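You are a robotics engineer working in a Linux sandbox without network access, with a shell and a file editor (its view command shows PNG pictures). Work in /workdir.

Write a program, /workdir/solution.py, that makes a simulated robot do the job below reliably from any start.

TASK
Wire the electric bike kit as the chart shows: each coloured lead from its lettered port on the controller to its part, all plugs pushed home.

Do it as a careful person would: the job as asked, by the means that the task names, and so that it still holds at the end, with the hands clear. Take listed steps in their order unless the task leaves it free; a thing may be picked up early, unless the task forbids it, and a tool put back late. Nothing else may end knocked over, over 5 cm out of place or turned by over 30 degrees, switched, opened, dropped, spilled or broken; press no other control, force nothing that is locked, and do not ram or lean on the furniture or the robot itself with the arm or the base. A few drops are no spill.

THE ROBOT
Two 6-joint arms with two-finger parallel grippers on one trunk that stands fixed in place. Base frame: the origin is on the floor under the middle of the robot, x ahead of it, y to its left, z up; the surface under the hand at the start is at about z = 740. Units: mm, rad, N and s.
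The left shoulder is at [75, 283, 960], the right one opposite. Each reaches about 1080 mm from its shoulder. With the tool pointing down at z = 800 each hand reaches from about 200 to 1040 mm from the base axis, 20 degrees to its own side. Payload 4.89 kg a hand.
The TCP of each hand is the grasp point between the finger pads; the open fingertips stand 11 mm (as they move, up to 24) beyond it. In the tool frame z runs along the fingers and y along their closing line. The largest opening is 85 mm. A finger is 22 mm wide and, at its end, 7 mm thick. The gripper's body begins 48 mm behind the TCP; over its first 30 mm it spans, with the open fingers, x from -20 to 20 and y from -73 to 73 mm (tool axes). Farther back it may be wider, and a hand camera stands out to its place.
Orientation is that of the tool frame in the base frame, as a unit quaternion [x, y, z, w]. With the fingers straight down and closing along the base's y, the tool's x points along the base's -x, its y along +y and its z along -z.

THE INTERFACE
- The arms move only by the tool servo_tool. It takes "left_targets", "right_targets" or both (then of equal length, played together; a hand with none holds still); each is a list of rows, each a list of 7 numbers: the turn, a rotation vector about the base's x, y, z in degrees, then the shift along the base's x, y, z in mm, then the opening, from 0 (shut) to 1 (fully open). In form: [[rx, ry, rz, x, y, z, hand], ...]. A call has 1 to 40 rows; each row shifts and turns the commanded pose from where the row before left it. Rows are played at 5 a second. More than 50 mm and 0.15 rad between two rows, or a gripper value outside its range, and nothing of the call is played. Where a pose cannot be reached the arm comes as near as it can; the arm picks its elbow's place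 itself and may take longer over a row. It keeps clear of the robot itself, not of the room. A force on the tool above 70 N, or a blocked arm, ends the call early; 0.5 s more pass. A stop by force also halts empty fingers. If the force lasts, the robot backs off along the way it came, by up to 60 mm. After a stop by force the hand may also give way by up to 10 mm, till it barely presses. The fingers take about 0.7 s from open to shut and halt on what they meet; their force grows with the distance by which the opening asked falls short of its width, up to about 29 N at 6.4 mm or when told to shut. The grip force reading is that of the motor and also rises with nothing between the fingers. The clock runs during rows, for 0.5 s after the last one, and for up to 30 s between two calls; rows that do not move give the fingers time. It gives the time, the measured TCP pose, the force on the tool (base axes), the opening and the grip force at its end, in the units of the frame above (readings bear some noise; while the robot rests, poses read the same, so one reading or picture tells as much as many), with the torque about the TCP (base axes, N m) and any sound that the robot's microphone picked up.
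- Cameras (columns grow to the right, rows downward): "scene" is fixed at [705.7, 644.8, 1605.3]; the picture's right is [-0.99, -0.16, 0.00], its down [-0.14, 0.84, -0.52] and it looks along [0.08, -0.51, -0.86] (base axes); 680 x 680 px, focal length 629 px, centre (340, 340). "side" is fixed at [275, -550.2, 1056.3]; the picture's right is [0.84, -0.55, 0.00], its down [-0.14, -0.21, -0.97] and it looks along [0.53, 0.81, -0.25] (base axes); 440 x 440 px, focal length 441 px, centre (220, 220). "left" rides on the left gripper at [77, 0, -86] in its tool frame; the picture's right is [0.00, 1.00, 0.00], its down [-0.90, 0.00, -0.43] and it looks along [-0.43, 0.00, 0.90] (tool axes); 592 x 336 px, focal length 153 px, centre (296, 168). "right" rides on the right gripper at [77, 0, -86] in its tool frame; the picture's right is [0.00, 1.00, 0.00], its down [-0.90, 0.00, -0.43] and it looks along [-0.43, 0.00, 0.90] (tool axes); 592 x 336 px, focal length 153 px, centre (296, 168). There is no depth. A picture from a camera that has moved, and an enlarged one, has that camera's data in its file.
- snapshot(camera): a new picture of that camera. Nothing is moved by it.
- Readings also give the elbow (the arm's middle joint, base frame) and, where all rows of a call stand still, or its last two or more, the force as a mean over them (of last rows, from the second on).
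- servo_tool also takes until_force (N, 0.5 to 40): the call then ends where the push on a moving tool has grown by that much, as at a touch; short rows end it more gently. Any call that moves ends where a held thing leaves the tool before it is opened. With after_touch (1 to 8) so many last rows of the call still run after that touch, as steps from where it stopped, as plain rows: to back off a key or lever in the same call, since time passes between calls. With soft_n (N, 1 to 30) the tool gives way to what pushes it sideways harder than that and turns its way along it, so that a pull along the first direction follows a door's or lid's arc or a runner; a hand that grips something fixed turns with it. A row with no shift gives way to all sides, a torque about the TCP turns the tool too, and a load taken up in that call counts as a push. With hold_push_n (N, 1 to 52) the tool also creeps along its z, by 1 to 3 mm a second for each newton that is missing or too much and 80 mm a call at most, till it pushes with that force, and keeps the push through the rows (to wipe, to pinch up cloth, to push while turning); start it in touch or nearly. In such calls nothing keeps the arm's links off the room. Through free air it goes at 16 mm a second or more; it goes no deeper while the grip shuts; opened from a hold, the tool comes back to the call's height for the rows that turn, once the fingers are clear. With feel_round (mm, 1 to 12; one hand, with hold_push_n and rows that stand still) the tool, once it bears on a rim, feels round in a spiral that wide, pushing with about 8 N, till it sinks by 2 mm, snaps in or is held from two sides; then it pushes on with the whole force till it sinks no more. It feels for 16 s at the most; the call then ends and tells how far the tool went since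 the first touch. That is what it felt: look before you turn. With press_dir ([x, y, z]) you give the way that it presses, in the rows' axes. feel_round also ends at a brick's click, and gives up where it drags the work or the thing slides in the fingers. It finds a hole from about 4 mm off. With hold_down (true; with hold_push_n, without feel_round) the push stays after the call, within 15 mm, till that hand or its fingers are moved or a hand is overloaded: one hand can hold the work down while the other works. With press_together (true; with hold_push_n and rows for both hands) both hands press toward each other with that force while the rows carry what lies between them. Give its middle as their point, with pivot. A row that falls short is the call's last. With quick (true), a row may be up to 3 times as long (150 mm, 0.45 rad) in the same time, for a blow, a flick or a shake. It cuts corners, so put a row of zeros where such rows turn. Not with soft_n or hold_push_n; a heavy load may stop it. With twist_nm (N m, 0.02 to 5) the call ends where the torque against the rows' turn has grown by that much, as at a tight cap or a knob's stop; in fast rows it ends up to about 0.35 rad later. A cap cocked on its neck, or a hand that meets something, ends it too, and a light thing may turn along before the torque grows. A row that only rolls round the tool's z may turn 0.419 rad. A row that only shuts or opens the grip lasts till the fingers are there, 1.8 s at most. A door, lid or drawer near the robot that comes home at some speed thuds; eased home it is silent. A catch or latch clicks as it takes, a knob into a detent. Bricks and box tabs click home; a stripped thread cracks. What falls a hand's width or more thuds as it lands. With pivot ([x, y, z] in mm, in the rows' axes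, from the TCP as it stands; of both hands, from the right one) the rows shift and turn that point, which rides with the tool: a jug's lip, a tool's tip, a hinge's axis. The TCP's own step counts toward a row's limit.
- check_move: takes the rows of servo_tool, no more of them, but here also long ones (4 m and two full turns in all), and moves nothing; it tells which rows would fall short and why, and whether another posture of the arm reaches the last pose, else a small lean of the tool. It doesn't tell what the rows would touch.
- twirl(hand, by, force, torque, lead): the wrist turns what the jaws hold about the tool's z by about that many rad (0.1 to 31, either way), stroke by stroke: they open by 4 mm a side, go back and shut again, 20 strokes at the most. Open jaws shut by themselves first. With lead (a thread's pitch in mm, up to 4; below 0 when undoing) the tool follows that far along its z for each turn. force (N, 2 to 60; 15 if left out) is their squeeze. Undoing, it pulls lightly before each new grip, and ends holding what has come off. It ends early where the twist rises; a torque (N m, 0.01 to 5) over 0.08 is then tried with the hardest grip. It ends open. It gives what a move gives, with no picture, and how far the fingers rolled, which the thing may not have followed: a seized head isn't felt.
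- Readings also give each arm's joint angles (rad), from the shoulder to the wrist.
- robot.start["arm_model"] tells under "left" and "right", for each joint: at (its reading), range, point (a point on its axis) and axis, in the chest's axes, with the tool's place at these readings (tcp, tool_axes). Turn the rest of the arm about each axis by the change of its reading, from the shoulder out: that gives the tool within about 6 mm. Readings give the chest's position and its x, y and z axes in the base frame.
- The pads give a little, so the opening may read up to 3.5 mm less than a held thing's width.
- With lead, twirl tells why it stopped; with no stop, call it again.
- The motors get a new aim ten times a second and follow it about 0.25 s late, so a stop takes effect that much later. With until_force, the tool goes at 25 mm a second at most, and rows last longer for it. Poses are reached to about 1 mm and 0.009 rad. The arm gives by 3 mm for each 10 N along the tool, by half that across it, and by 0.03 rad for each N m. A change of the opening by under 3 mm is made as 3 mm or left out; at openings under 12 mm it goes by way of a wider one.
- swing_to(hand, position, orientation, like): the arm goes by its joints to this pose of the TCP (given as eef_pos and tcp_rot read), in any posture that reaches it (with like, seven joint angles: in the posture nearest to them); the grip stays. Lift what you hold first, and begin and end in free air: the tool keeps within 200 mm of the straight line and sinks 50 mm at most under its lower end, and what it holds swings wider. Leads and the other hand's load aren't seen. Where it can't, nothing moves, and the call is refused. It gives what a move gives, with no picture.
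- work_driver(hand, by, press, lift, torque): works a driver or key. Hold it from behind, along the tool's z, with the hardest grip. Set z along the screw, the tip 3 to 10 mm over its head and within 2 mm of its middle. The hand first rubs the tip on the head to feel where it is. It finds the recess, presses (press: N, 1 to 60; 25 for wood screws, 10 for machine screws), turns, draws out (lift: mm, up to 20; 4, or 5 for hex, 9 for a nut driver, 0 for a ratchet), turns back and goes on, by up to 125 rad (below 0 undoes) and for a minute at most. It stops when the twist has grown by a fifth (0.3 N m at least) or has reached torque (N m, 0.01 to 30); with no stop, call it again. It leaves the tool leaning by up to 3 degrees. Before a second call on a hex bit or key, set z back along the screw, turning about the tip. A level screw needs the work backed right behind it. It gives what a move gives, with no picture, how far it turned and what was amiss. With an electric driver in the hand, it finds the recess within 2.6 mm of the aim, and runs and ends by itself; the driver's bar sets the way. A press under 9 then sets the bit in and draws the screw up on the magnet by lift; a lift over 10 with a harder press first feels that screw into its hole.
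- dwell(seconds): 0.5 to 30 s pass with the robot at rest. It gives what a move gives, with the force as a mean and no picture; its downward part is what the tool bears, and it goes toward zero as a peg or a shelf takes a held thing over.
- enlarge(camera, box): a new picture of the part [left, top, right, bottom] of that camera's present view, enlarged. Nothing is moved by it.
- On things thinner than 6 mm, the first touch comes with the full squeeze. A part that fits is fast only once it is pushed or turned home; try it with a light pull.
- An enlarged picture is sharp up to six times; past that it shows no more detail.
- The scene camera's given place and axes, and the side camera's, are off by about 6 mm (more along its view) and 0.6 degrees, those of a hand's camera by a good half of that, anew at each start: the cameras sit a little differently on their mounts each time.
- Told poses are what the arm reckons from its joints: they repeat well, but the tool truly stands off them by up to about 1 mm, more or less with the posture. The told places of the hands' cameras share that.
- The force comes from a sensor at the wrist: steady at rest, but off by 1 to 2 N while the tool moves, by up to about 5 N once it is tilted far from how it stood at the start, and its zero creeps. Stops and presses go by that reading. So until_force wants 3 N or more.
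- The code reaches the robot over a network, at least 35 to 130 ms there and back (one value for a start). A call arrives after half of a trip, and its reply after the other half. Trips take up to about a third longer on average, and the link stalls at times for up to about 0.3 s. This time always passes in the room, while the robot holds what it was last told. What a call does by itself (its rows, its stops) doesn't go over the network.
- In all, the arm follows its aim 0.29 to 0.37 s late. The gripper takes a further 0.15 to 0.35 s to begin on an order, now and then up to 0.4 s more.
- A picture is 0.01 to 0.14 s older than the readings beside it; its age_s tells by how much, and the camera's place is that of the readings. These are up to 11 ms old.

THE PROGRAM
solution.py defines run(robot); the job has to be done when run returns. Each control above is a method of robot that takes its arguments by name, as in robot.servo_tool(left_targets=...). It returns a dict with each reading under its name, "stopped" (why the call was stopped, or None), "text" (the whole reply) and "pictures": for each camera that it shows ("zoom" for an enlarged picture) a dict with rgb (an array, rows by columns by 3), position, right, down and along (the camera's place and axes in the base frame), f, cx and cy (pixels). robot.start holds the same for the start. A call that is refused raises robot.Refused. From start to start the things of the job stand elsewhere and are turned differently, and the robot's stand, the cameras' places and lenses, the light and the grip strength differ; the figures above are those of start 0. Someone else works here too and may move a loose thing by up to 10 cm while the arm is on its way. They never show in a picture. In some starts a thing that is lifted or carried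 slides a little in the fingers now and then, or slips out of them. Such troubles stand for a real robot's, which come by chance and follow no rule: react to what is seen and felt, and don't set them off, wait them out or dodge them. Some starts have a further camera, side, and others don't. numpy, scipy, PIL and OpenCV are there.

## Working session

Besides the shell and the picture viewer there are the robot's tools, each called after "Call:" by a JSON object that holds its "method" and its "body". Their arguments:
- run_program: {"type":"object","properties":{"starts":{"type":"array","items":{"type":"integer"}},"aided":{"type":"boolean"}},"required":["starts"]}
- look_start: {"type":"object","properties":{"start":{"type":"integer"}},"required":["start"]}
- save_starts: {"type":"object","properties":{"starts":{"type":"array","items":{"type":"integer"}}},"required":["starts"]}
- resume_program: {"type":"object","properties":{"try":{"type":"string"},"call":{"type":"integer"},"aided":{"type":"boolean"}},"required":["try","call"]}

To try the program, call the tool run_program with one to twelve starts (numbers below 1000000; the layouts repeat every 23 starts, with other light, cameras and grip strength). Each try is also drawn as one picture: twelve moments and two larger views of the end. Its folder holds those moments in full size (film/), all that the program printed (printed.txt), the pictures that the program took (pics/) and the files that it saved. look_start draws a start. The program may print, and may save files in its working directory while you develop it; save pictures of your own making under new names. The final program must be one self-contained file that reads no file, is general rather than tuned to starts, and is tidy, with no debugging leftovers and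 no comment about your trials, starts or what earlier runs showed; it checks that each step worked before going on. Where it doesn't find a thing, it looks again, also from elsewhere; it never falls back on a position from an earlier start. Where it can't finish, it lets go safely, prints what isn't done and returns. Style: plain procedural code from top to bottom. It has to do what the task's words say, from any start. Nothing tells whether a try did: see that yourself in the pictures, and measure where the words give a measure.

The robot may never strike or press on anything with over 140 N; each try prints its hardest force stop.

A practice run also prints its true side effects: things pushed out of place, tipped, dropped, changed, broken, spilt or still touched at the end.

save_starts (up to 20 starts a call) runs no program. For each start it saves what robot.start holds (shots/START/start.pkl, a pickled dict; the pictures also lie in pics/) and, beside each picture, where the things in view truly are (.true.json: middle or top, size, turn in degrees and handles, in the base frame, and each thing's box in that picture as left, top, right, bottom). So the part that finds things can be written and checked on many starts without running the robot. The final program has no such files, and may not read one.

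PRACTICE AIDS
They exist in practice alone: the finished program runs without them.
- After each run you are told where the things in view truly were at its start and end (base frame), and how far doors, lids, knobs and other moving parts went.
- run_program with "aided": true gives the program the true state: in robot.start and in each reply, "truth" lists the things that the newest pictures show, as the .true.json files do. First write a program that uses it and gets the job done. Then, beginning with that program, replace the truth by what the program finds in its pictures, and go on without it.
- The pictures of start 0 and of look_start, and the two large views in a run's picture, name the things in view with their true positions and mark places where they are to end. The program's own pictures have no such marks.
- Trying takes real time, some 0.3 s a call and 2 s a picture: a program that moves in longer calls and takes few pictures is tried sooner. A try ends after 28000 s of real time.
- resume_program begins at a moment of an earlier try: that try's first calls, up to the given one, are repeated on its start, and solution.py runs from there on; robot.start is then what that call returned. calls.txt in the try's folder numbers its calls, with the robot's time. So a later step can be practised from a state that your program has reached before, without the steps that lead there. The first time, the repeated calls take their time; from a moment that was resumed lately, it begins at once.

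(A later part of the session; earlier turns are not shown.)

Call:
{"method": "run_program", "body": {"starts": [0,1,2,4,6,8,10,11,12,14,16,21]}}

```text
start 0: the program ran to its end; ended at 801 s after 395 calls; force stops 0; side effects: none; picture: runs/017_start0/film.png
truly, at the start (base frame, mm): green lead middle [743.0, 218.0, 747.0]; green plug middle [731.0, 427.0, 746.0], turned -177.0 degrees; green plug middle [765.0, 9.0, 746.0], turned -174.0 degrees; yellow lead middle [665.0, 49.0, 742.0]; yellow plug middle [648.0, 258.0, 746.0], turned 5.0 degrees; yellow plug middle [682.0, -160.0, 746.0], turned 5.0 degrees; red lead middle [764.0, 122.0, 744.0]; red plug middle [759.0, 328.0, 746.0], turned 13.0 degrees; red plug middle [730.0, -84.0, 746.0], turned -7.0 degrees; blue lead middle [763.0, 106.0, 742.0]; blue plug middle [700.0, 305.0, 746.0], turned 17.0 degrees; blue plug middle [808.0, -98.0, 746.0], turned 12.0 degrees
truly, at the end (base frame, mm): green lead middle [724.0, 205.0, 759.0]; green plug middle [833.0, 263.0, 775.0], turned 89.0 degrees; green plug middle [833.0, 159.0, 776.0], turned -90.0 degrees; yellow lead middle [729.0, 33.0, 757.0]; yellow plug middle [833.0, 123.0, 776.0], turned -90.0 degrees; yellow plug middle [833.0, -50.0, 776.0], turned 90.0 degrees; red lead middle [748.0, 222.0, 755.0]; red plug middle [833.0, 360.0, 776.0], turned -90.0 degrees; red plug middle [833.0, 87.0, 776.0], turned 90.0 degrees; blue lead middle [731.0, -49.0, 757.0]; blue plug middle [833.0, 51.0, 776.0], turned -89.0 degrees; blue plug middle [833.0, -155.0, 776.0], turned 90.0 degrees
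Done: all eight plugs are home.

start 1: the program ran to its end; ended at 829 s after 378 calls; force stops 0; side effects: none; picture: runs/017_start1/film.png
truly, at the start (base frame, mm): green lead middle [801.0, 31.0, 742.0]; green plug middle [808.0, 240.0, 746.0], turned -2.0 degrees; green plug middle [793.0, -179.0, 746.0], turned -2.0 degrees; yellow lead middle [684.0, -133.0, 742.0]; yellow plug middle [666.0, 76.0, 746.0], turned 5.0 degrees; yellow plug middle [706.0, -342.0, 746.0], turned 5.0 degrees; red lead middle [761.0, -58.0, 742.0]; red plug middle [789.0, 150.0, 746.0], turned -8.0 degrees; red plug middle [733.0, -266.0, 746.0], turned -8.0 degrees; blue lead middle [713.0, 37.0, 743.0]; blue plug middle [728.0, 244.0, 746.0], turned -6.0 degrees; blue plug middle [742.0, -167.0, 750.0], turned 22.0 degrees
truly, at the end (base frame, mm): green lead middle [725.0, 69.0, 755.0]; green plug middle [833.0, 113.0, 776.0], turned -90.0 degrees; green plug middle [833.0, 9.0, 776.0], turned 90.0 degrees; yellow lead middle [727.0, -111.0, 759.0]; yellow plug middle [833.0, -27.0, 776.0], turned -90.0 degrees; yellow plug middle [833.0, -200.0, 776.0], turned 89.0 degrees; red lead middle [745.0, 69.0, 761.0]; red plug middle [833.0, 210.0, 775.0], turned -90.0 degrees; red plug middle [833.0, -63.0, 776.0], turned 90.0 degrees; blue lead middle [731.0, -200.0, 756.0]; blue plug middle [833.0, -99.0, 776.0], turned -90.0 degrees; blue plug middle [833.0, -305.0, 776.0], turned 90.0 degrees
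Done: all eight plugs are home.

start 2: the program ran to its end; ended at 771 s after 363 calls; force stops 0; side effects: none; picture: runs/017_start2/film.png
truly, at the start (base frame, mm): green lead middle [773.0, 67.0, 743.0]; green plug middle [766.0, 276.0, 746.0], turned -4.0 degrees; green plug middle [813.0, -137.0, 746.0], turned 19.0 degrees; yellow lead middle [642.0, 90.0, 742.0]; yellow plug middle [665.0, 299.0, 746.0], turned -6.0 degrees; yellow plug middle [620.0, -118.0, 746.0], turned -6.0 degrees; red lead middle [800.0, -42.0, 742.0]; red plug middle [805.0, 168.0, 746.0], turned -3.0 degrees; red plug middle [791.0, -251.0, 746.0], turned -1.0 degrees; blue lead middle [732.0, -42.0, 742.0]; blue plug middle [711.0, 167.0, 746.0], turned 6.0 degrees; blue plug middle [752.0, -251.0, 746.0], turned 6.0 degrees
truly, at the end (base frame, mm): green lead middle [723.0, 112.0, 757.0]; green plug middle [833.0, 163.0, 776.0], turned -90.0 degrees; green plug middle [833.0, 59.0, 776.0], turned 90.0 degrees; yellow lead middle [728.0, -60.0, 757.0]; yellow plug middle [833.0, 23.0, 776.0], turned -90.0 degrees; yellow plug middle [833.0, -150.0, 775.0], turned 90.0 degrees; red lead middle [747.0, 121.0, 756.0]; red plug middle [833.0, 260.0, 776.0], turned -90.0 degrees; red plug middle [833.0, -13.0, 776.0], turned 90.0 degrees; blue lead middle [732.0, -150.0, 756.0]; blue plug middle [833.0, -49.0, 776.0], turned -90.0 degrees; blue plug middle [833.0, -255.0, 776.0], turned 90.0 degrees
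Done: all eight plugs are home.

start 4: the program ran to its end; ended at 828 s after 387 calls; force stops 0; side effects: none; picture: runs/017_start4/film.png
truly, at the start (base frame, mm): green lead middle [769.0, 107.0, 742.0]; green plug middle [787.0, 316.0, 746.0], turned -5.0 degrees; green plug middle [750.0, -102.0, 746.0], turned -5.0 degrees; yellow lead middle [655.0, 151.0, 742.0]; yellow plug middle [669.0, 360.0, 746.0], turned -4.0 degrees; yellow plug middle [641.0, -59.0, 746.0], turned -4.0 degrees; red lead middle [821.0, 75.0, 742.0]; red plug middle [830.0, 284.0, 746.0], turned -2.0 degrees; red plug middle [812.0, -135.0, 746.0], turned -2.0 degrees; blue lead middle [665.0, -6.0, 742.0]; blue plug middle [687.0, 203.0, 746.0], turned -6.0 degrees; blue plug middle [641.0, -214.0, 746.0], turned -6.0 degrees
truly, at the end (base frame, mm): green lead middle [723.0, 160.0, 757.0]; green plug middle [833.0, 213.0, 776.0], turned -90.0 degrees; green plug middle [833.0, 109.0, 776.0], turned 90.0 degrees; yellow lead middle [727.0, -13.0, 757.0]; yellow plug middle [832.0, 73.0, 775.0], turned -89.0 degrees; yellow plug middle [833.0, -100.0, 776.0], turned 89.0 degrees; red lead middle [748.0, 171.0, 755.0]; red plug middle [833.0, 310.0, 776.0], turned -90.0 degrees; red plug middle [833.0, 37.0, 776.0], turned 90.0 degrees; blue lead middle [731.0, -99.0, 757.0]; blue plug middle [833.0, 1.0, 776.0], turned -91.0 degrees; blue plug middle [832.0, -205.0, 775.0], turned 91.0 degrees
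Done: all eight plugs are home.

start 6: the program ran to its end; ended at 759 s after 363 calls; force stops 0; side effects: none; picture: runs/017_start6/film.png
truly, at the start (base frame, mm): green lead middle [733.0, 123.0, 742.0]; green plug middle [715.0, 332.0, 746.0], turned 5.0 degrees; green plug middle [751.0, -86.0, 746.0], turned 5.0 degrees; yellow lead middle [654.0, -125.0, 742.0]; yellow plug middle [632.0, 84.0, 746.0], turned 6.0 degrees; yellow plug middle [677.0, -333.0, 746.0], turned 6.0 degrees; red lead middle [800.0, -61.0, 742.0]; red plug middle [785.0, 148.0, 746.0], turned 4.0 degrees; red plug middle [815.0, -271.0, 746.0], turned 4.0 degrees; blue lead middle [703.0, -44.0, 742.0]; blue plug middle [674.0, 164.0, 746.0], turned 8.0 degrees; blue plug middle [732.0, -251.0, 746.0], turned 8.0 degrees
truly, at the end (base frame, mm): green lead middle [723.0, 110.0, 758.0]; green plug middle [833.0, 163.0, 776.0], turned -90.0 degrees; green plug middle [833.0, 59.0, 776.0], turned 90.0 degrees; yellow lead middle [727.0, -62.0, 758.0]; yellow plug middle [833.0, 23.0, 776.0], turned -90.0 degrees; yellow plug middle [833.0, -150.0, 776.0], turned 90.0 degrees; red lead middle [746.0, 121.0, 757.0]; red plug middle [833.0, 260.0, 776.0], turned -90.0 degrees; red plug middle [833.0, -13.0, 776.0], turned 89.0 degrees; blue lead middle [731.0, -150.0, 756.0]; blue plug middle [833.0, -49.0, 776.0], turned -90.0 degrees; blue plug middle [833.0, -255.0, 776.0], turned 90.0 degrees
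Done: all eight plugs are home.

start 8: the program ran to its end; ended at 769 s after 361 calls; force stops 0; side effects: none; picture: runs/017_start8/film.png
truly, at the start (base frame, mm): green lead middle [766.0, 97.0, 742.0]; green plug middle [802.0, 304.0, 746.0], turned -10.0 degrees; green plug middle [730.0, -109.0, 746.0], turned -10.0 degrees; yellow lead middle [712.0, -119.0, 742.0]; yellow plug middle [653.0, 80.0, 746.0], turned 12.0 degrees; yellow plug middle [767.0, -320.0, 746.0], turned 17.0 degrees; red lead middle [781.0, 8.0, 742.0]; red plug middle [813.0, 215.0, 746.0], turned -9.0 degrees; red plug middle [749.0, -199.0, 746.0], turned -9.0 degrees; blue lead middle [688.0, 55.0, 745.0]; blue plug middle [688.0, 264.0, 746.0], turned 0.0 degrees; blue plug middle [689.0, -155.0, 746.0], turned 3.0 degrees
truly, at the end (base frame, mm): green lead middle [723.0, 113.0, 757.0]; green plug middle [833.0, 163.0, 776.0], turned -90.0 degrees; green plug middle [833.0, 59.0, 776.0], turned 90.0 degrees; yellow lead middle [727.0, -65.0, 757.0]; yellow plug middle [833.0, 23.0, 776.0], turned -90.0 degrees; yellow plug middle [833.0, -150.0, 776.0], turned 89.0 degrees; red lead middle [748.0, 118.0, 755.0]; red plug middle [833.0, 260.0, 776.0], turned -90.0 degrees; red plug middle [833.0, -13.0, 776.0], turned 90.0 degrees; blue lead middle [731.0, -147.0, 758.0]; blue plug middle [833.0, -49.0, 776.0], turned -90.0 degrees; blue plug middle [833.0, -255.0, 776.0], turned 89.0 degrees
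Done: all eight plugs are home.

start 10: the program ran to its end; ended at 730 s after 352 calls; force stops 0; side effects: none; picture: runs/017_start10/film.png
truly, at the start (base frame, mm): green lead middle [722.0, -82.0, 742.0]; green plug middle [725.0, 127.0, 746.0], turned -1.0 degrees; green plug middle [719.0, -292.0, 746.0], turned -1.0 degrees; yellow lead middle [636.0, -106.0, 742.0]; yellow plug middle [652.0, 104.0, 746.0], turned -4.0 degrees; yellow plug middle [620.0, -315.0, 746.0], turned -4.0 degrees; red lead middle [767.0, 41.0, 745.0]; red plug middle [766.0, 247.0, 746.0], turned -15.0 degrees; red plug middle [792.0, -166.0, 746.0], turned 1.0 degrees; blue lead middle [794.0, 148.0, 742.0]; blue plug middle [818.0, 357.0, 746.0], turned -8.0 degrees; blue plug middle [762.0, -59.0, 746.0], turned -9.0 degrees
truly, at the end (base frame, mm): green lead middle [723.0, 113.0, 757.0]; green plug middle [833.0, 163.0, 776.0], turned -90.0 degrees; green plug middle [833.0, 59.0, 776.0], turned 90.0 degrees; yellow lead middle [728.0, -60.0, 757.0]; yellow plug middle [833.0, 23.0, 776.0], turned -90.0 degrees; yellow plug middle [833.0, -150.0, 776.0], turned 89.0 degrees; red lead middle [748.0, 120.0, 756.0]; red plug middle [833.0, 260.0, 776.0], turned -89.0 degrees; red plug middle [833.0, -13.0, 776.0], turned 90.0 degrees; blue lead middle [732.0, -149.0, 756.0]; blue plug middle [833.0, -49.0, 776.0], turned -90.0 degrees; blue plug middle [833.0, -255.0, 776.0], turned 90.0 degrees
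Done: all eight plugs are home.

start 11: the program ran to its end; ended at 822 s after 405 calls; force stops 0; side effects: none; picture: runs/017_start11/film.png
truly, at the start (base frame, mm): green lead middle [716.0, 104.0, 742.0]; green plug middle [692.0, 312.0, 746.0], turned 7.0 degrees; green plug middle [741.0, -105.0, 746.0], turned 7.0 degrees; yellow lead middle [707.0, -41.0, 742.0]; yellow plug middle [670.0, 166.0, 746.0], turned 10.0 degrees; yellow plug middle [745.0, -247.0, 746.0], turned 10.0 degrees; red lead middle [812.0, -90.0, 742.0]; red plug middle [798.0, 119.0, 746.0], turned -2.0 degrees; red plug middle [820.0, -299.0, 746.0], turned -2.0 degrees; blue lead middle [800.0, 4.0, 744.0]; blue plug middle [816.0, 210.0, 746.0], turned 8.0 degrees; blue plug middle [788.0, -201.0, 746.0], turned 11.0 degrees
truly, at the end (base frame, mm): green lead middle [723.0, 112.0, 758.0]; green plug middle [833.0, 163.0, 776.0], turned -90.0 degrees; green plug middle [833.0, 59.0, 776.0], turned 90.0 degrees; yellow lead middle [732.0, -74.0, 755.0]; yellow plug middle [833.0, 23.0, 776.0], turned -90.0 degrees; yellow plug middle [833.0, -150.0, 776.0], turned 90.0 degrees; red lead middle [747.0, 120.0, 757.0]; red plug middle [833.0, 260.0, 776.0], turned -90.0 degrees; red plug middle [833.0, -13.0, 776.0], turned 89.0 degrees; blue lead middle [732.0, -147.0, 762.0]; blue plug middle [833.0, -49.0, 776.0], turned 90.0 degrees; blue plug middle [833.0, -255.0, 776.0], turned -91.0 degrees
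Done: all eight plugs are home.

start 12: the program ran to its end; ended at 742 s after 362 calls; force stops 0; side effects: none; picture: runs/017_start12/film.png
truly, at the start (base frame, mm): green lead middle [749.0, 102.0, 742.0]; green plug middle [781.0, 309.0, 746.0], turned -9.0 degrees; green plug middle [717.0, -106.0, 746.0], turned -9.0 degrees; yellow lead middle [664.0, -59.0, 742.0]; yellow plug middle [623.0, 146.0, 746.0], turned 9.0 degrees; yellow plug middle [706.0, -264.0, 746.0], turned 12.0 degrees; red lead middle [816.0, 74.0, 742.0]; red plug middle [829.0, 283.0, 746.0], turned -3.0 degrees; red plug middle [803.0, -136.0, 746.0], turned -3.0 degrees; blue lead middle [658.0, 36.0, 744.0]; blue plug middle [691.0, 243.0, 746.0], turned -7.0 degrees; blue plug middle [633.0, -172.0, 746.0], turned -6.0 degrees
truly, at the end (base frame, mm): green lead middle [723.0, 113.0, 758.0]; green plug middle [833.0, 163.0, 776.0], turned -90.0 degrees; green plug middle [833.0, 59.0, 776.0], turned 90.0 degrees; yellow lead middle [728.0, -61.0, 756.0]; yellow plug middle [833.0, 23.0, 776.0], turned -90.0 degrees; yellow plug middle [833.0, -150.0, 776.0], turned 90.0 degrees; red lead middle [747.0, 121.0, 759.0]; red plug middle [833.0, 260.0, 776.0], turned -90.0 degrees; red plug middle [833.0, -13.0, 776.0], turned 90.0 degrees; blue lead middle [731.0, -150.0, 758.0]; blue plug middle [833.0, -49.0, 776.0], turned -90.0 degrees; blue plug middle [833.0, -255.0, 776.0], turned 90.0 degrees
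Done: all eight plugs are home.

start 14: the program ran to its end; ended at 783 s after 365 calls; force stops 0; side effects: none; picture: runs/017_start14/film.png
truly, at the start (base frame, mm): green lead middle [760.0, -20.0, 742.0]; green plug middle [778.0, 189.0, 746.0], turned -5.0 degrees; green plug middle [741.0, -229.0, 746.0], turned -5.0 degrees; yellow lead middle [778.0, -221.0, 743.0]; yellow plug middle [818.0, -17.0, 747.0], turned -20.0 degrees; yellow plug middle [746.0, -428.0, 746.0], turned -9.0 degrees; red lead middle [802.0, -12.0, 744.0]; red plug middle [817.0, 197.0, 746.0], turned -3.0 degrees; red plug middle [779.0, -220.0, 750.0], turned -9.0 degrees; blue lead middle [686.0, -20.0, 742.0]; blue plug middle [666.0, 189.0, 746.0], turned 5.0 degrees; blue plug middle [706.0, -229.0, 746.0], turned 5.0 degrees
truly, at the end (base frame, mm): green lead middle [723.0, 13.0, 759.0]; green plug middle [833.0, 63.0, 776.0], turned -90.0 degrees; green plug middle [833.0, -41.0, 776.0], turned 90.0 degrees; yellow lead middle [728.0, -162.0, 756.0]; yellow plug middle [833.0, -77.0, 776.0], turned -90.0 degrees; yellow plug middle [833.0, -250.0, 776.0], turned 89.0 degrees; red lead middle [746.0, 20.0, 759.0]; red plug middle [833.0, 160.0, 776.0], turned -90.0 degrees; red plug middle [833.0, -113.0, 776.0], turned 90.0 degrees; blue lead middle [731.0, -250.0, 758.0]; blue plug middle [833.0, -149.0, 776.0], turned -90.0 degrees; blue plug middle [833.0, -355.0, 776.0], turned 90.0 degrees; orange tyre lever middle [658.0, 810.0, 753.0], turned -90.0 degrees; glue tube middle [778.0, 735.0, 748.0], turned -96.0 degrees; orange tyre lever middle [703.0, 810.0, 753.0], turned -90.0 degrees; lever rest middle [681.0, 813.0, 745.0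], turned -90.0 degrees
Done: all eight plugs are home.

start 16: the program ran to its end; ended at 814 s after 388 calls; force stops 0; side effects: none; picture: runs/017_start16/film.png
truly, at the start (base frame, mm): green lead middle [780.0, 117.0, 742.0]; green plug middle [769.0, 325.0, 746.0], turned 7.0 degrees; green plug middle [815.0, -89.0, 746.0], turned 16.0 degrees; yellow lead middle [708.0, 20.0, 742.0]; yellow plug middle [656.0, 222.0, 746.0], turned 14.0 degrees; yellow plug middle [742.0, -186.0, 746.0], turned 9.0 degrees; red lead middle [776.0, -54.0, 747.0]; red plug middle [832.0, 147.0, 746.0], turned -12.0 degrees; red plug middle [763.0, -260.0, 746.0], turned 6.0 degrees; blue lead middle [703.0, 109.0, 745.0]; blue plug middle [719.0, 314.0, 746.0], turned 10.0 degrees; blue plug middle [674.0, -97.0, 746.0], turned 0.0 degrees
truly, at the end (base frame, mm): green lead middle [723.0, 158.0, 758.0]; green plug middle [833.0, 213.0, 776.0], turned -89.0 degrees; green plug middle [833.0, 109.0, 776.0], turned 90.0 degrees; yellow lead middle [727.0, -11.0, 763.0]; yellow plug middle [833.0, 73.0, 776.0], turned -89.0 degrees; yellow plug middle [833.0, -100.0, 776.0], turned -88.0 degrees; red lead middle [746.0, 171.0, 757.0]; red plug middle [833.0, 310.0, 776.0], turned -90.0 degrees; red plug middle [833.0, 37.0, 776.0], turned 90.0 degrees; blue lead middle [731.0, -102.0, 758.0]; blue plug middle [833.0, 1.0, 776.0], turned -90.0 degrees; blue plug middle [833.0, -205.0, 776.0], turned 90.0 degrees
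Done: all eight plugs are home.

start 21: the program ran to its end; ended at 769 s after 361 calls; force stops 0; side effects: none; picture: runs/017_start21/film.png
truly, at the start (base frame, mm): green lead middle [783.0, -131.0, 742.0]; green plug middle [740.0, 74.0, 746.0], turned 12.0 degrees; green plug middle [826.0, -337.0, 746.0], turned 12.0 degrees; yellow lead middle [690.0, 31.0, 744.0]; yellow plug middle [746.0, 232.0, 746.0], turned -7.0 degrees; yellow plug middle [635.0, -169.0, 746.0], turned -7.0 degrees; red lead middle [811.0, -52.0, 742.0]; red plug middle [802.0, 158.0, 746.0], turned 3.0 degrees; red plug middle [820.0, -261.0, 746.0], turned 3.0 degrees; blue lead middle [688.0, -100.0, 742.0]; blue plug middle [699.0, 109.0, 746.0], turned -5.0 degrees; blue plug middle [676.0, -309.0, 746.0], turned -3.0 degrees
truly, at the end (base frame, mm): green lead middle [723.0, 65.0, 759.0]; green plug middle [833.0, 113.0, 776.0], turned -90.0 degrees; green plug middle [833.0, 9.0, 776.0], turned 90.0 degrees; yellow lead middle [728.0, -115.0, 756.0]; yellow plug middle [833.0, -27.0, 776.0], turned -90.0 degrees; yellow plug middle [833.0, -200.0, 776.0], turned 90.0 degrees; red lead middle [746.0, 71.0, 757.0]; red plug middle [833.0, 210.0, 776.0], turned -90.0 degrees; red plug middle [832.0, -63.0, 775.0], turned 89.0 degrees; blue lead middle [731.0, -200.0, 758.0]; blue plug middle [833.0, -99.0, 776.0], turned -90.0 degrees; blue plug middle [833.0, -305.0, 776.0], turned 89.0 degrees
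Done: all eight plugs are home.
```

```bash
cd /workdir; ls; ls runs | tail -15; wc -l src/*.py; cat dev/build.sh
```

```text
__pycache__
dev
pics
runs
shots
solution.py
src
start0
v
016_start5
016_start7
016_start9
017_start0
017_start1
017_start10
017_start11
017_start12
017_start14
017_start16
017_start2
017_start21
017_start4
017_start6
017_start8
  214 src/10_base.py
  124 src/20_sockets.py
  198 src/40_leads.py
   89 src/45_chart.py
   57 src/50_room.py
  204 src/60_hands.py
  218 src/70_plan.py
   80 src/90_run.py
 1184 total
#!/bin/bash
# usage: build.sh [final]
cd /workdir
if [ "$1" = final ]; then cat src/*.py | grep -v -E '^\s*dbg(_[a-z]+)?\(|# dbg$' > solution.py; else cat src/*.py dev/dbg.py > solution.py; fi
python3 -m py_compile solution.py && wc -l solution.py
```

```bash
cd /workdir; cat src/10_base.py src/20_sockets.py
```

```text
"""Wire the electric bike kit: each coloured lead from its controller port to its part."""
import itertools

import cv2
import numpy as np
from scipy import ndimage, optimize
from scipy.spatial import cKDTree
from scipy.spatial.transform import Rotation

HANDS = {"left": 1, "right": -1}
UP = np.array([0.0, 0.0, 1.0])
TOOL_DOWN = np.diag([-1.0, 1.0, -1.0])
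CAMERA_AT = np.array([77.0, 0.0, -86.0])
CAMERA_AXES = np.array([[0, 1, 0], [-0.9033, 0, -0.429], [-0.429, 0, 0.9033]]).T
VIEW_SIZE = np.array([592, 336])
VIEW_FOCUS = 153.0
FULL_OPEN = 85.0
BENCH_ABOUT, BENCH_DEPTH = 740.0, 250.0

# The kit and the fingers, in mm.
RING_RADIUS, RING_BAND = 6.86, 2.75
PLUG_RADIUS, PIN_TIP, PIN_LENGTH = 6.4, 25.0, 10.0
FINGER_TIP, FINGER_HALF, FINGER_THICK = 24.5, 11.0, 7.0
SOCKET_HEIGHT, CABLE_RADIUS, CABLE_LENGTH = 35.7, 2.0, 370.0
TILT, GRASP_OPENING, CABLE_OPENING = 24.0, 22.0, 16.0
CARRY_HEIGHT, TRAVEL_HEIGHT, HOVER, HOME_WITHIN = 60.0, 190.0, 55.0, 1.1
# Round each socket, left to right, the boxes that the hand keeps out of: front, right, left, bottom, top.
PORT, PLATE = (0, -24, 24, 0, 76), (10, -46, 46, 0, 8)
HOUSINGS = [[(0, -42, 136, 0, 82)], [(0, -28, 28, 0, 68), (-2, -35, 35, 62, 100), (10, -50, 50, 0, 8)],
            [PORT], [PORT], [PORT], [PORT],
            [PORT, PLATE, (-17, -31, 31, 68, 125)], [PORT, PLATE, (25, -112, 48, 60, 105)]]
SEATED_PLUG = (-60, -7, 7, 28, 43)
PORTS, PARTS = (2, 3, 4, 5), (0, 1, 6, 7)
# Where the leads are laid out before they are plugged in: two lanes that end near each end of the bench.
NEAR_LANE, FAR_LANE, LANE_END, HANGING_LENGTH = -110.0, -195.0, 510.0, 415.0
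HUES = {"red": (-22, 18), "yellow": (41, 75), "green": (105, 165), "blue": (200, 240)}


# ---------------------------------------------------------------- geometry

def unit(v):
    return v / np.linalg.norm(v, axis=-1, keepdims=True)


def heading(yaw, pitch=0.0):
    """The unit vector at that yaw and pitch, in degrees."""
    yaw, pitch = np.radians(yaw), np.radians(pitch)
    return np.array([np.cos(yaw) * np.cos(pitch), np.sin(yaw) * np.cos(pitch), np.sin(pitch)])


def yaw_of(v):
    return np.degrees(np.arctan2(v[1], v[0]))


def wrap(angle):
    return (angle + 180.0) % 360.0 - 180.0


def tool_axes(yaw, tilt, lean=0.0):
    """A hand that points down, tilted towards its heading and leant to its right."""
    return Rotation.from_euler("ZXY", [yaw, lean, -tilt], degrees=True).as_matrix() @ TOOL_DOWN


def tool_angles(axes):
    yaw, lean, tilt = Rotation.from_matrix(axes @ TOOL_DOWN).as_euler("ZXY", degrees=True)
    return np.array([yaw, -tilt, lean])


def to_kit(kit, points):
    """Base frame to the kit's: into the sockets' faces, left along their row, up from the bench."""
    return (points - kit["origin"]) @ kit["axes"]


def from_kit(kit, points):
    return kit["origin"] + np.asarray(points) @ kit["axes"].T


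# ---------------------------------------------------------------- moving

def note(state, reply):
    """Keep a reply's readings and the sounds that came with it."""
    state["now"] = reply
    dbg("   call", reply["time_s"], (reply["stopped"] or "")[:110].replace("the force on the tool changed by as much as was asked", "UF").split("; the comm")[0], [l for l in reply["text"].splitlines() if l.startswith("heard")]) if reply["stopped"] or "heard" in reply["text"] else None
    state["heard"] += [line for line in reply["text"].splitlines() if line.startswith("heard")]
    return reply


def tool_pose(state, hand):
    now = state["now"]
    return np.array(now[hand + "_eef_pos"], float), Rotation.from_quat(now[hand + "_tcp_rot"]).as_matrix()


def stages(start, route, step):
    """Poses (position, angles) along a route, at most a step and a sixth as many degrees apart."""
    poses = [np.r_[place, angles, 0.0][:6] for place, angles in [start] + route]
    out = []
    for here, there in zip(poses, poses[1:]):
        way = there - here
        count = int(np.ceil(max(1, np.linalg.norm(way[:3]) / step, 6 * np.linalg.norm(way[3:]) / step)))
        out += [(pose[:3], pose[3:]) for pose in np.linspace(here, there, count + 1)[1:]]
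    return out


def route_rows(state, hand, route, step):
    """Rows that take the hand from where it is through the poses of a route."""
    place, axes = tool_pose(state, hand)
    rows = []
    for goal, angles in stages((place, tool_angles(axes)), route, step):
        turned = tool_axes(*angles)
        rows.append([*Rotation.from_matrix(turned @ axes.T).as_rotvec(degrees=True), *(goal - place)])
        place, axes = goal, turned
    return rows


def reaches(robot, state, hand, route):
    rows = [[*map(float, row), 0.5] for row in route_rows(state, hand, route, 240.0)]
    return "fall short" not in robot.check_move(**{hand + "_targets": rows})["text"]


def play(robot, state, rows, **options):
    """Play rows for one hand or both, each at its present opening; False if they were cut short."""
    count = max(len(r) for r in rows.values())
    for first in range(0, count, 40):
        targets = {}
        for hand, own in rows.items():
            own = (own + [[0] * 6] * count)[first:min(first + 40, count)]
            targets[hand + "_targets"] = [[*map(float, row), state["opening"][hand] / FULL_OPEN] for row in own]
        if note(state, robot.servo_tool(**targets, **options))["stopped"]:
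            return False
    return True


def move(robot, state, routes, step=45.0, rest=0, **options):
    rows = {hand: route_rows(state, hand, route, step) + [[0] * 6] * rest for hand, route in routes.items()}
    return play(robot, state, rows, **options)


def shift(robot, state, hand, by, step=45.0, rest=0, **options):
    count = int(max(1, np.ceil(np.linalg.norm(by) / step)))
    rows = [[0, 0, 0, *(np.array(by) / count)]] * count + [[0] * 6] * rest
    return play(robot, state, {hand: rows}, **options)


def set_opening(robot, state, hand, opening):
    state["opening"][hand] = float(opening)
    play(robot, state, {hand: [[0] * 6] * 3})
    return state["now"][hand + "_opening"]


def parking(hand):
    return np.array([520.0, 480.0 * HANDS[hand], BENCH_ABOUT + 250]), (0, 0)


def raised(pose, by):
    return pose[0] + by * UP, pose[1]


def at_height(pose, z):
    return raised(pose, z - pose[0][2])


def hands_for(point):
    return ["left", "right"] if point[1] > 0 else ["right", "left"]


def other(hand):
    return "right" if hand == "left" else "left"


# ---------------------------------------------------------------- cameras

def mounted(picture, error):
    """A picture as a camera, with the error of its mount (shift, turn) taken out."""
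    axes = np.column_stack([picture[k] for k in ("right", "down", "along")]).astype(float)
    return {"rgb": picture.get("rgb"), "f": picture["f"], "centre": np.array([picture["cx"], picture["cy"]]),
            "eye": np.array(picture["position"], float) + axes @ error[:3],
            "axes": axes @ Rotation.from_rotvec(error[3:]).as_matrix(), "told": picture}


def project(camera, points):
    local = (np.asarray(points) - camera["eye"]) @ camera["axes"]
    return camera["centre"] + camera["f"] * local[..., :2] / np.maximum(local[..., 2:], 1.0)


def rays(camera, pixels):
    local = (np.asarray(pixels) - camera["centre"]) / camera["f"]
    return local @ camera["axes"][:, :2].T + camera["axes"][:, 2]


def on_plane(camera, pixels, point, normal):
    ray = rays(camera, pixels)
    return camera["eye"] + ray * (((point - camera["eye"]) @ normal) / (ray @ normal))[..., None]


def sample(image, pixels):
    where = [pixels[..., 1] - 0.5, pixels[..., 0] - 0.5]
    return ndimage.map_coordinates(image, where, order=1, mode="nearest")


def look(robot, state, hand, point, zoom):
    """An enlarged picture from the hand's camera, centred on a point."""
    place, axes = tool_pose(state, hand)
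    error = state["mount"][hand]
    local = (point - place - axes @ CAMERA_AT) @ axes @ CAMERA_AXES - error[:3]
    half = VIEW_SIZE / 2 / zoom
    middle = np.clip(VIEW_SIZE / 2 + VIEW_FOCUS * local[:2] / max(local[2], 1.0), half, VIEW_SIZE - half)
    box = [int(round(v)) for v in (*(middle - half), *(middle + half))]
    return mounted(robot.enlarge(camera=hand, box=box)["pictures"]["zoom"], error)


def pose_to_see(point, distance, dip, angles):
    """The hand's pose that puts its camera at that distance from a point, looking down by dip."""
    eye = point - distance * heading(angles[0], -dip)
    return eye - tool_axes(*angles) @ CAMERA_AT, angles


# ---------------------------------------------------------------- sockets

def fit_ring(camera, centre, inward):
    """The middle of the white ring near a guess, from its known size; None if no ring fits."""
    grey = camera["rgb"].astype(np.float32).mean(2)
    angles = np.linspace(0, 2 * np.pi, 48, endpoint=False)[:, None]
    spokes = np.cos(angles) * np.cross(UP, inward) + np.sin(angles) * UP
    radii = np.arange(4.3, 9.5, 0.05)
    for _ in range(4):
        profile = sample(grey, project(camera, centre + spokes[:, None] * radii[:, None]))
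        dark, light = np.percentile(profile, [15, 80])
        white = np.clip(2 * (profile - dark) / max(light - dark, 1.0) - 0.5, 0, 1)
        good = (white[:, 0] < 0.3) & (white[:, -1] < 0.3) & (abs(white.sum(1) * 0.05 - RING_BAND) < 0.5)
        if good.sum() < 14 or light - dark < 25:
            return None
        middles = white[good] @ radii / white[good].sum(1)
        pixels = project(camera, centre + spokes[good] * middles[:, None])
        fit = optimize.least_squares(
            lambda c: np.linalg.norm(on_plane(camera, pixels, c, inward) - c, axis=1) - RING_RADIUS,
            centre, loss="soft_l1", f_scale=0.1)
        centre = fit.x
    if good.sum() < 26 or fit.fun.std() > 0.2:
        return None
    return centre, good.mean()


def find_rings(camera, inward):
    """The whole socket rings that a picture shows."""
    grey = cv2.GaussianBlur(camera["rgb"].astype(np.float32).mean(2), (0, 0), 0.6)
    size = (int(camera["f"] / 60) * 2 + 3,) * 2
    dark, light = ndimage.minimum_filter(grey, size), ndimage.maximum_filter(grey, size)
    mask = ((grey > (dark + light) / 2) & (light - dark > 30)).astype(np.uint8)
    outlines, family = cv2.findContours(mask, cv2.RETR_CCOMP, cv2.CHAIN_APPROX_NONE)
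    found = []
    for k, outline in enumerate(outlines):
        if family[0, k, 2] < 0 or not 30 < len(outline) < 500:
            continue
        pixels = outline[:, 0] + 0.5
        flat = on_plane(camera, pixels, camera["eye"] + 100 * inward, inward)
        middle = (flat.max(0) + flat.min(0)) / 2
        radius = np.linalg.norm(flat - middle, axis=1)
        if radius.std() > 0.1 * radius.mean() or (rays(camera, pixels) @ inward).min() < 0.1:
            continue
        scale = (RING_RADIUS + RING_BAND / 2) / radius.mean() / (1 + np.pi / len(outline))
        ring = fit_ring(camera, camera["eye"] + (middle - camera["eye"]) * scale, inward)
        if ring and ring[1] > 0.8 and 15 < ring[0][2] - BENCH_ABOUT < 70:
            found.append(ring[0])
    return found


def clusters(points, within):
    groups = []
    for point in points:
        near = [g for g in groups if np.linalg.norm(np.median(g, 0) - point) < within]
        if near:
            near[0].append(point)
        else:
            groups.append([point])
    return [np.median(g, 0) for g in groups]


def row_normal(sockets):
    """The level direction into the faces of a row of sockets."""
    slope = np.polyfit([s[1] for s in sockets], [s[0] for s in sockets], 1)[0]
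    return unit(np.array([1.0, -slope, 0.0]))


def search_sockets(robot, state, views):
    """Sweep both cameras along the bench until all eight sockets are seen; left to right."""
    rings, inward = [], heading(0)
    for ahead, aside, high in ((700, 170, 160), (740, 300, 140), (650, 130, 130), (780, 200, 170)):
        move(robot, state, {hand: [(np.array([ahead, side * aside, BENCH_ABOUT + high]), (0, 45))]
                            for hand, side in HANDS.items()}, rest=2)
        for hand, side in HANDS.items():
            for across in (-170, 0, 170):
                target = np.array([ahead + 160, side * aside + across, BENCH_ABOUT + 35])
                views.append((hand, look(robot, state, hand, target, 3.5)))
                rings += find_rings(views[-1][1], inward)
        sockets = clusters(rings, 20)
        if len(sockets) >= 3:
            inward = row_normal(sockets)
        if len(sockets) == 8:
            return np.array(sorted(sockets, key=lambda s: -s[1]))
    return None


def circle_ports(robot, state, views, middle, inward):
    """See the controller's ports from several sides and distances with each camera."""
    for hand, side in HANDS.items():
        for distance, dip, yaw, tilt, lean in ((290, 25, 0, 45, -30), (210, 33, -40, 42, 0), (230, 55, -10, 12, 0),
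                                               (270, 42, 25, 28, 0), (220, 36, -15, 35, 25), (170, 38, 0, 30, -20)):
            pose = pose_to_see(middle, distance, dip, (yaw_of(inward) + side * yaw, tilt, side * lean))
            move(robot, state, {hand: [pose], other(hand): [parking(other(hand))]}, rest=3)
            views.append((hand, look(robot, state, hand, middle, min(6.0, distance / 46))))


def calibrate(state, views, sockets):
    """Fit the errors of both camera mounts and the sockets' places to all rings seen."""
    for _ in range(2):
        seen, inward = [], row_normal(sockets)
        for hand, camera in views:
            camera = mounted(camera["told"], state["mount"][hand])
            for ring in find_rings(camera, inward):
                gaps = np.linalg.norm(sockets - ring, axis=1)
                if gaps.min() < 17:
                    seen.append((hand == "right", camera["told"], gaps.argmin(), (ring - camera["eye"]) @ camera["axes"]))

        def misfit(x):
            mounts, places = x[:14].reshape(2, 7), x[14:].reshape(-1, 3)
            out = [(mounts * [0.03, 0.03, 0.03, 15, 15, 15, 40]).ravel(), (places - sockets).ravel() / 100]
            for which, picture, index, local in seen:
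                camera = mounted(picture, mounts[int(which), :6])
                gap = (places[index] - camera["eye"]) @ camera["axes"] - local * (1 + mounts[int(which), 6])
                out.append(gap - 0.8 * (gap @ unit(local)) * unit(local))
            return np.concatenate(out)

        fit = optimize.least_squares(misfit, np.r_[np.zeros(14), sockets.ravel()], loss="soft_l1", f_scale=0.3,
                                     x_scale="jac")
        state["mount"] = {"left": fit.x[:6], "right": fit.x[7:13]}
        sockets = fit.x[14:].reshape(-1, 3)
        dbg("DBG calib", len(seen), fit.x[:14].round(4).tolist(), fit.fun.std().round(3))
    return sockets, min(sum(s[0] == which for s in seen) for which in (False, True)) >= 12
```

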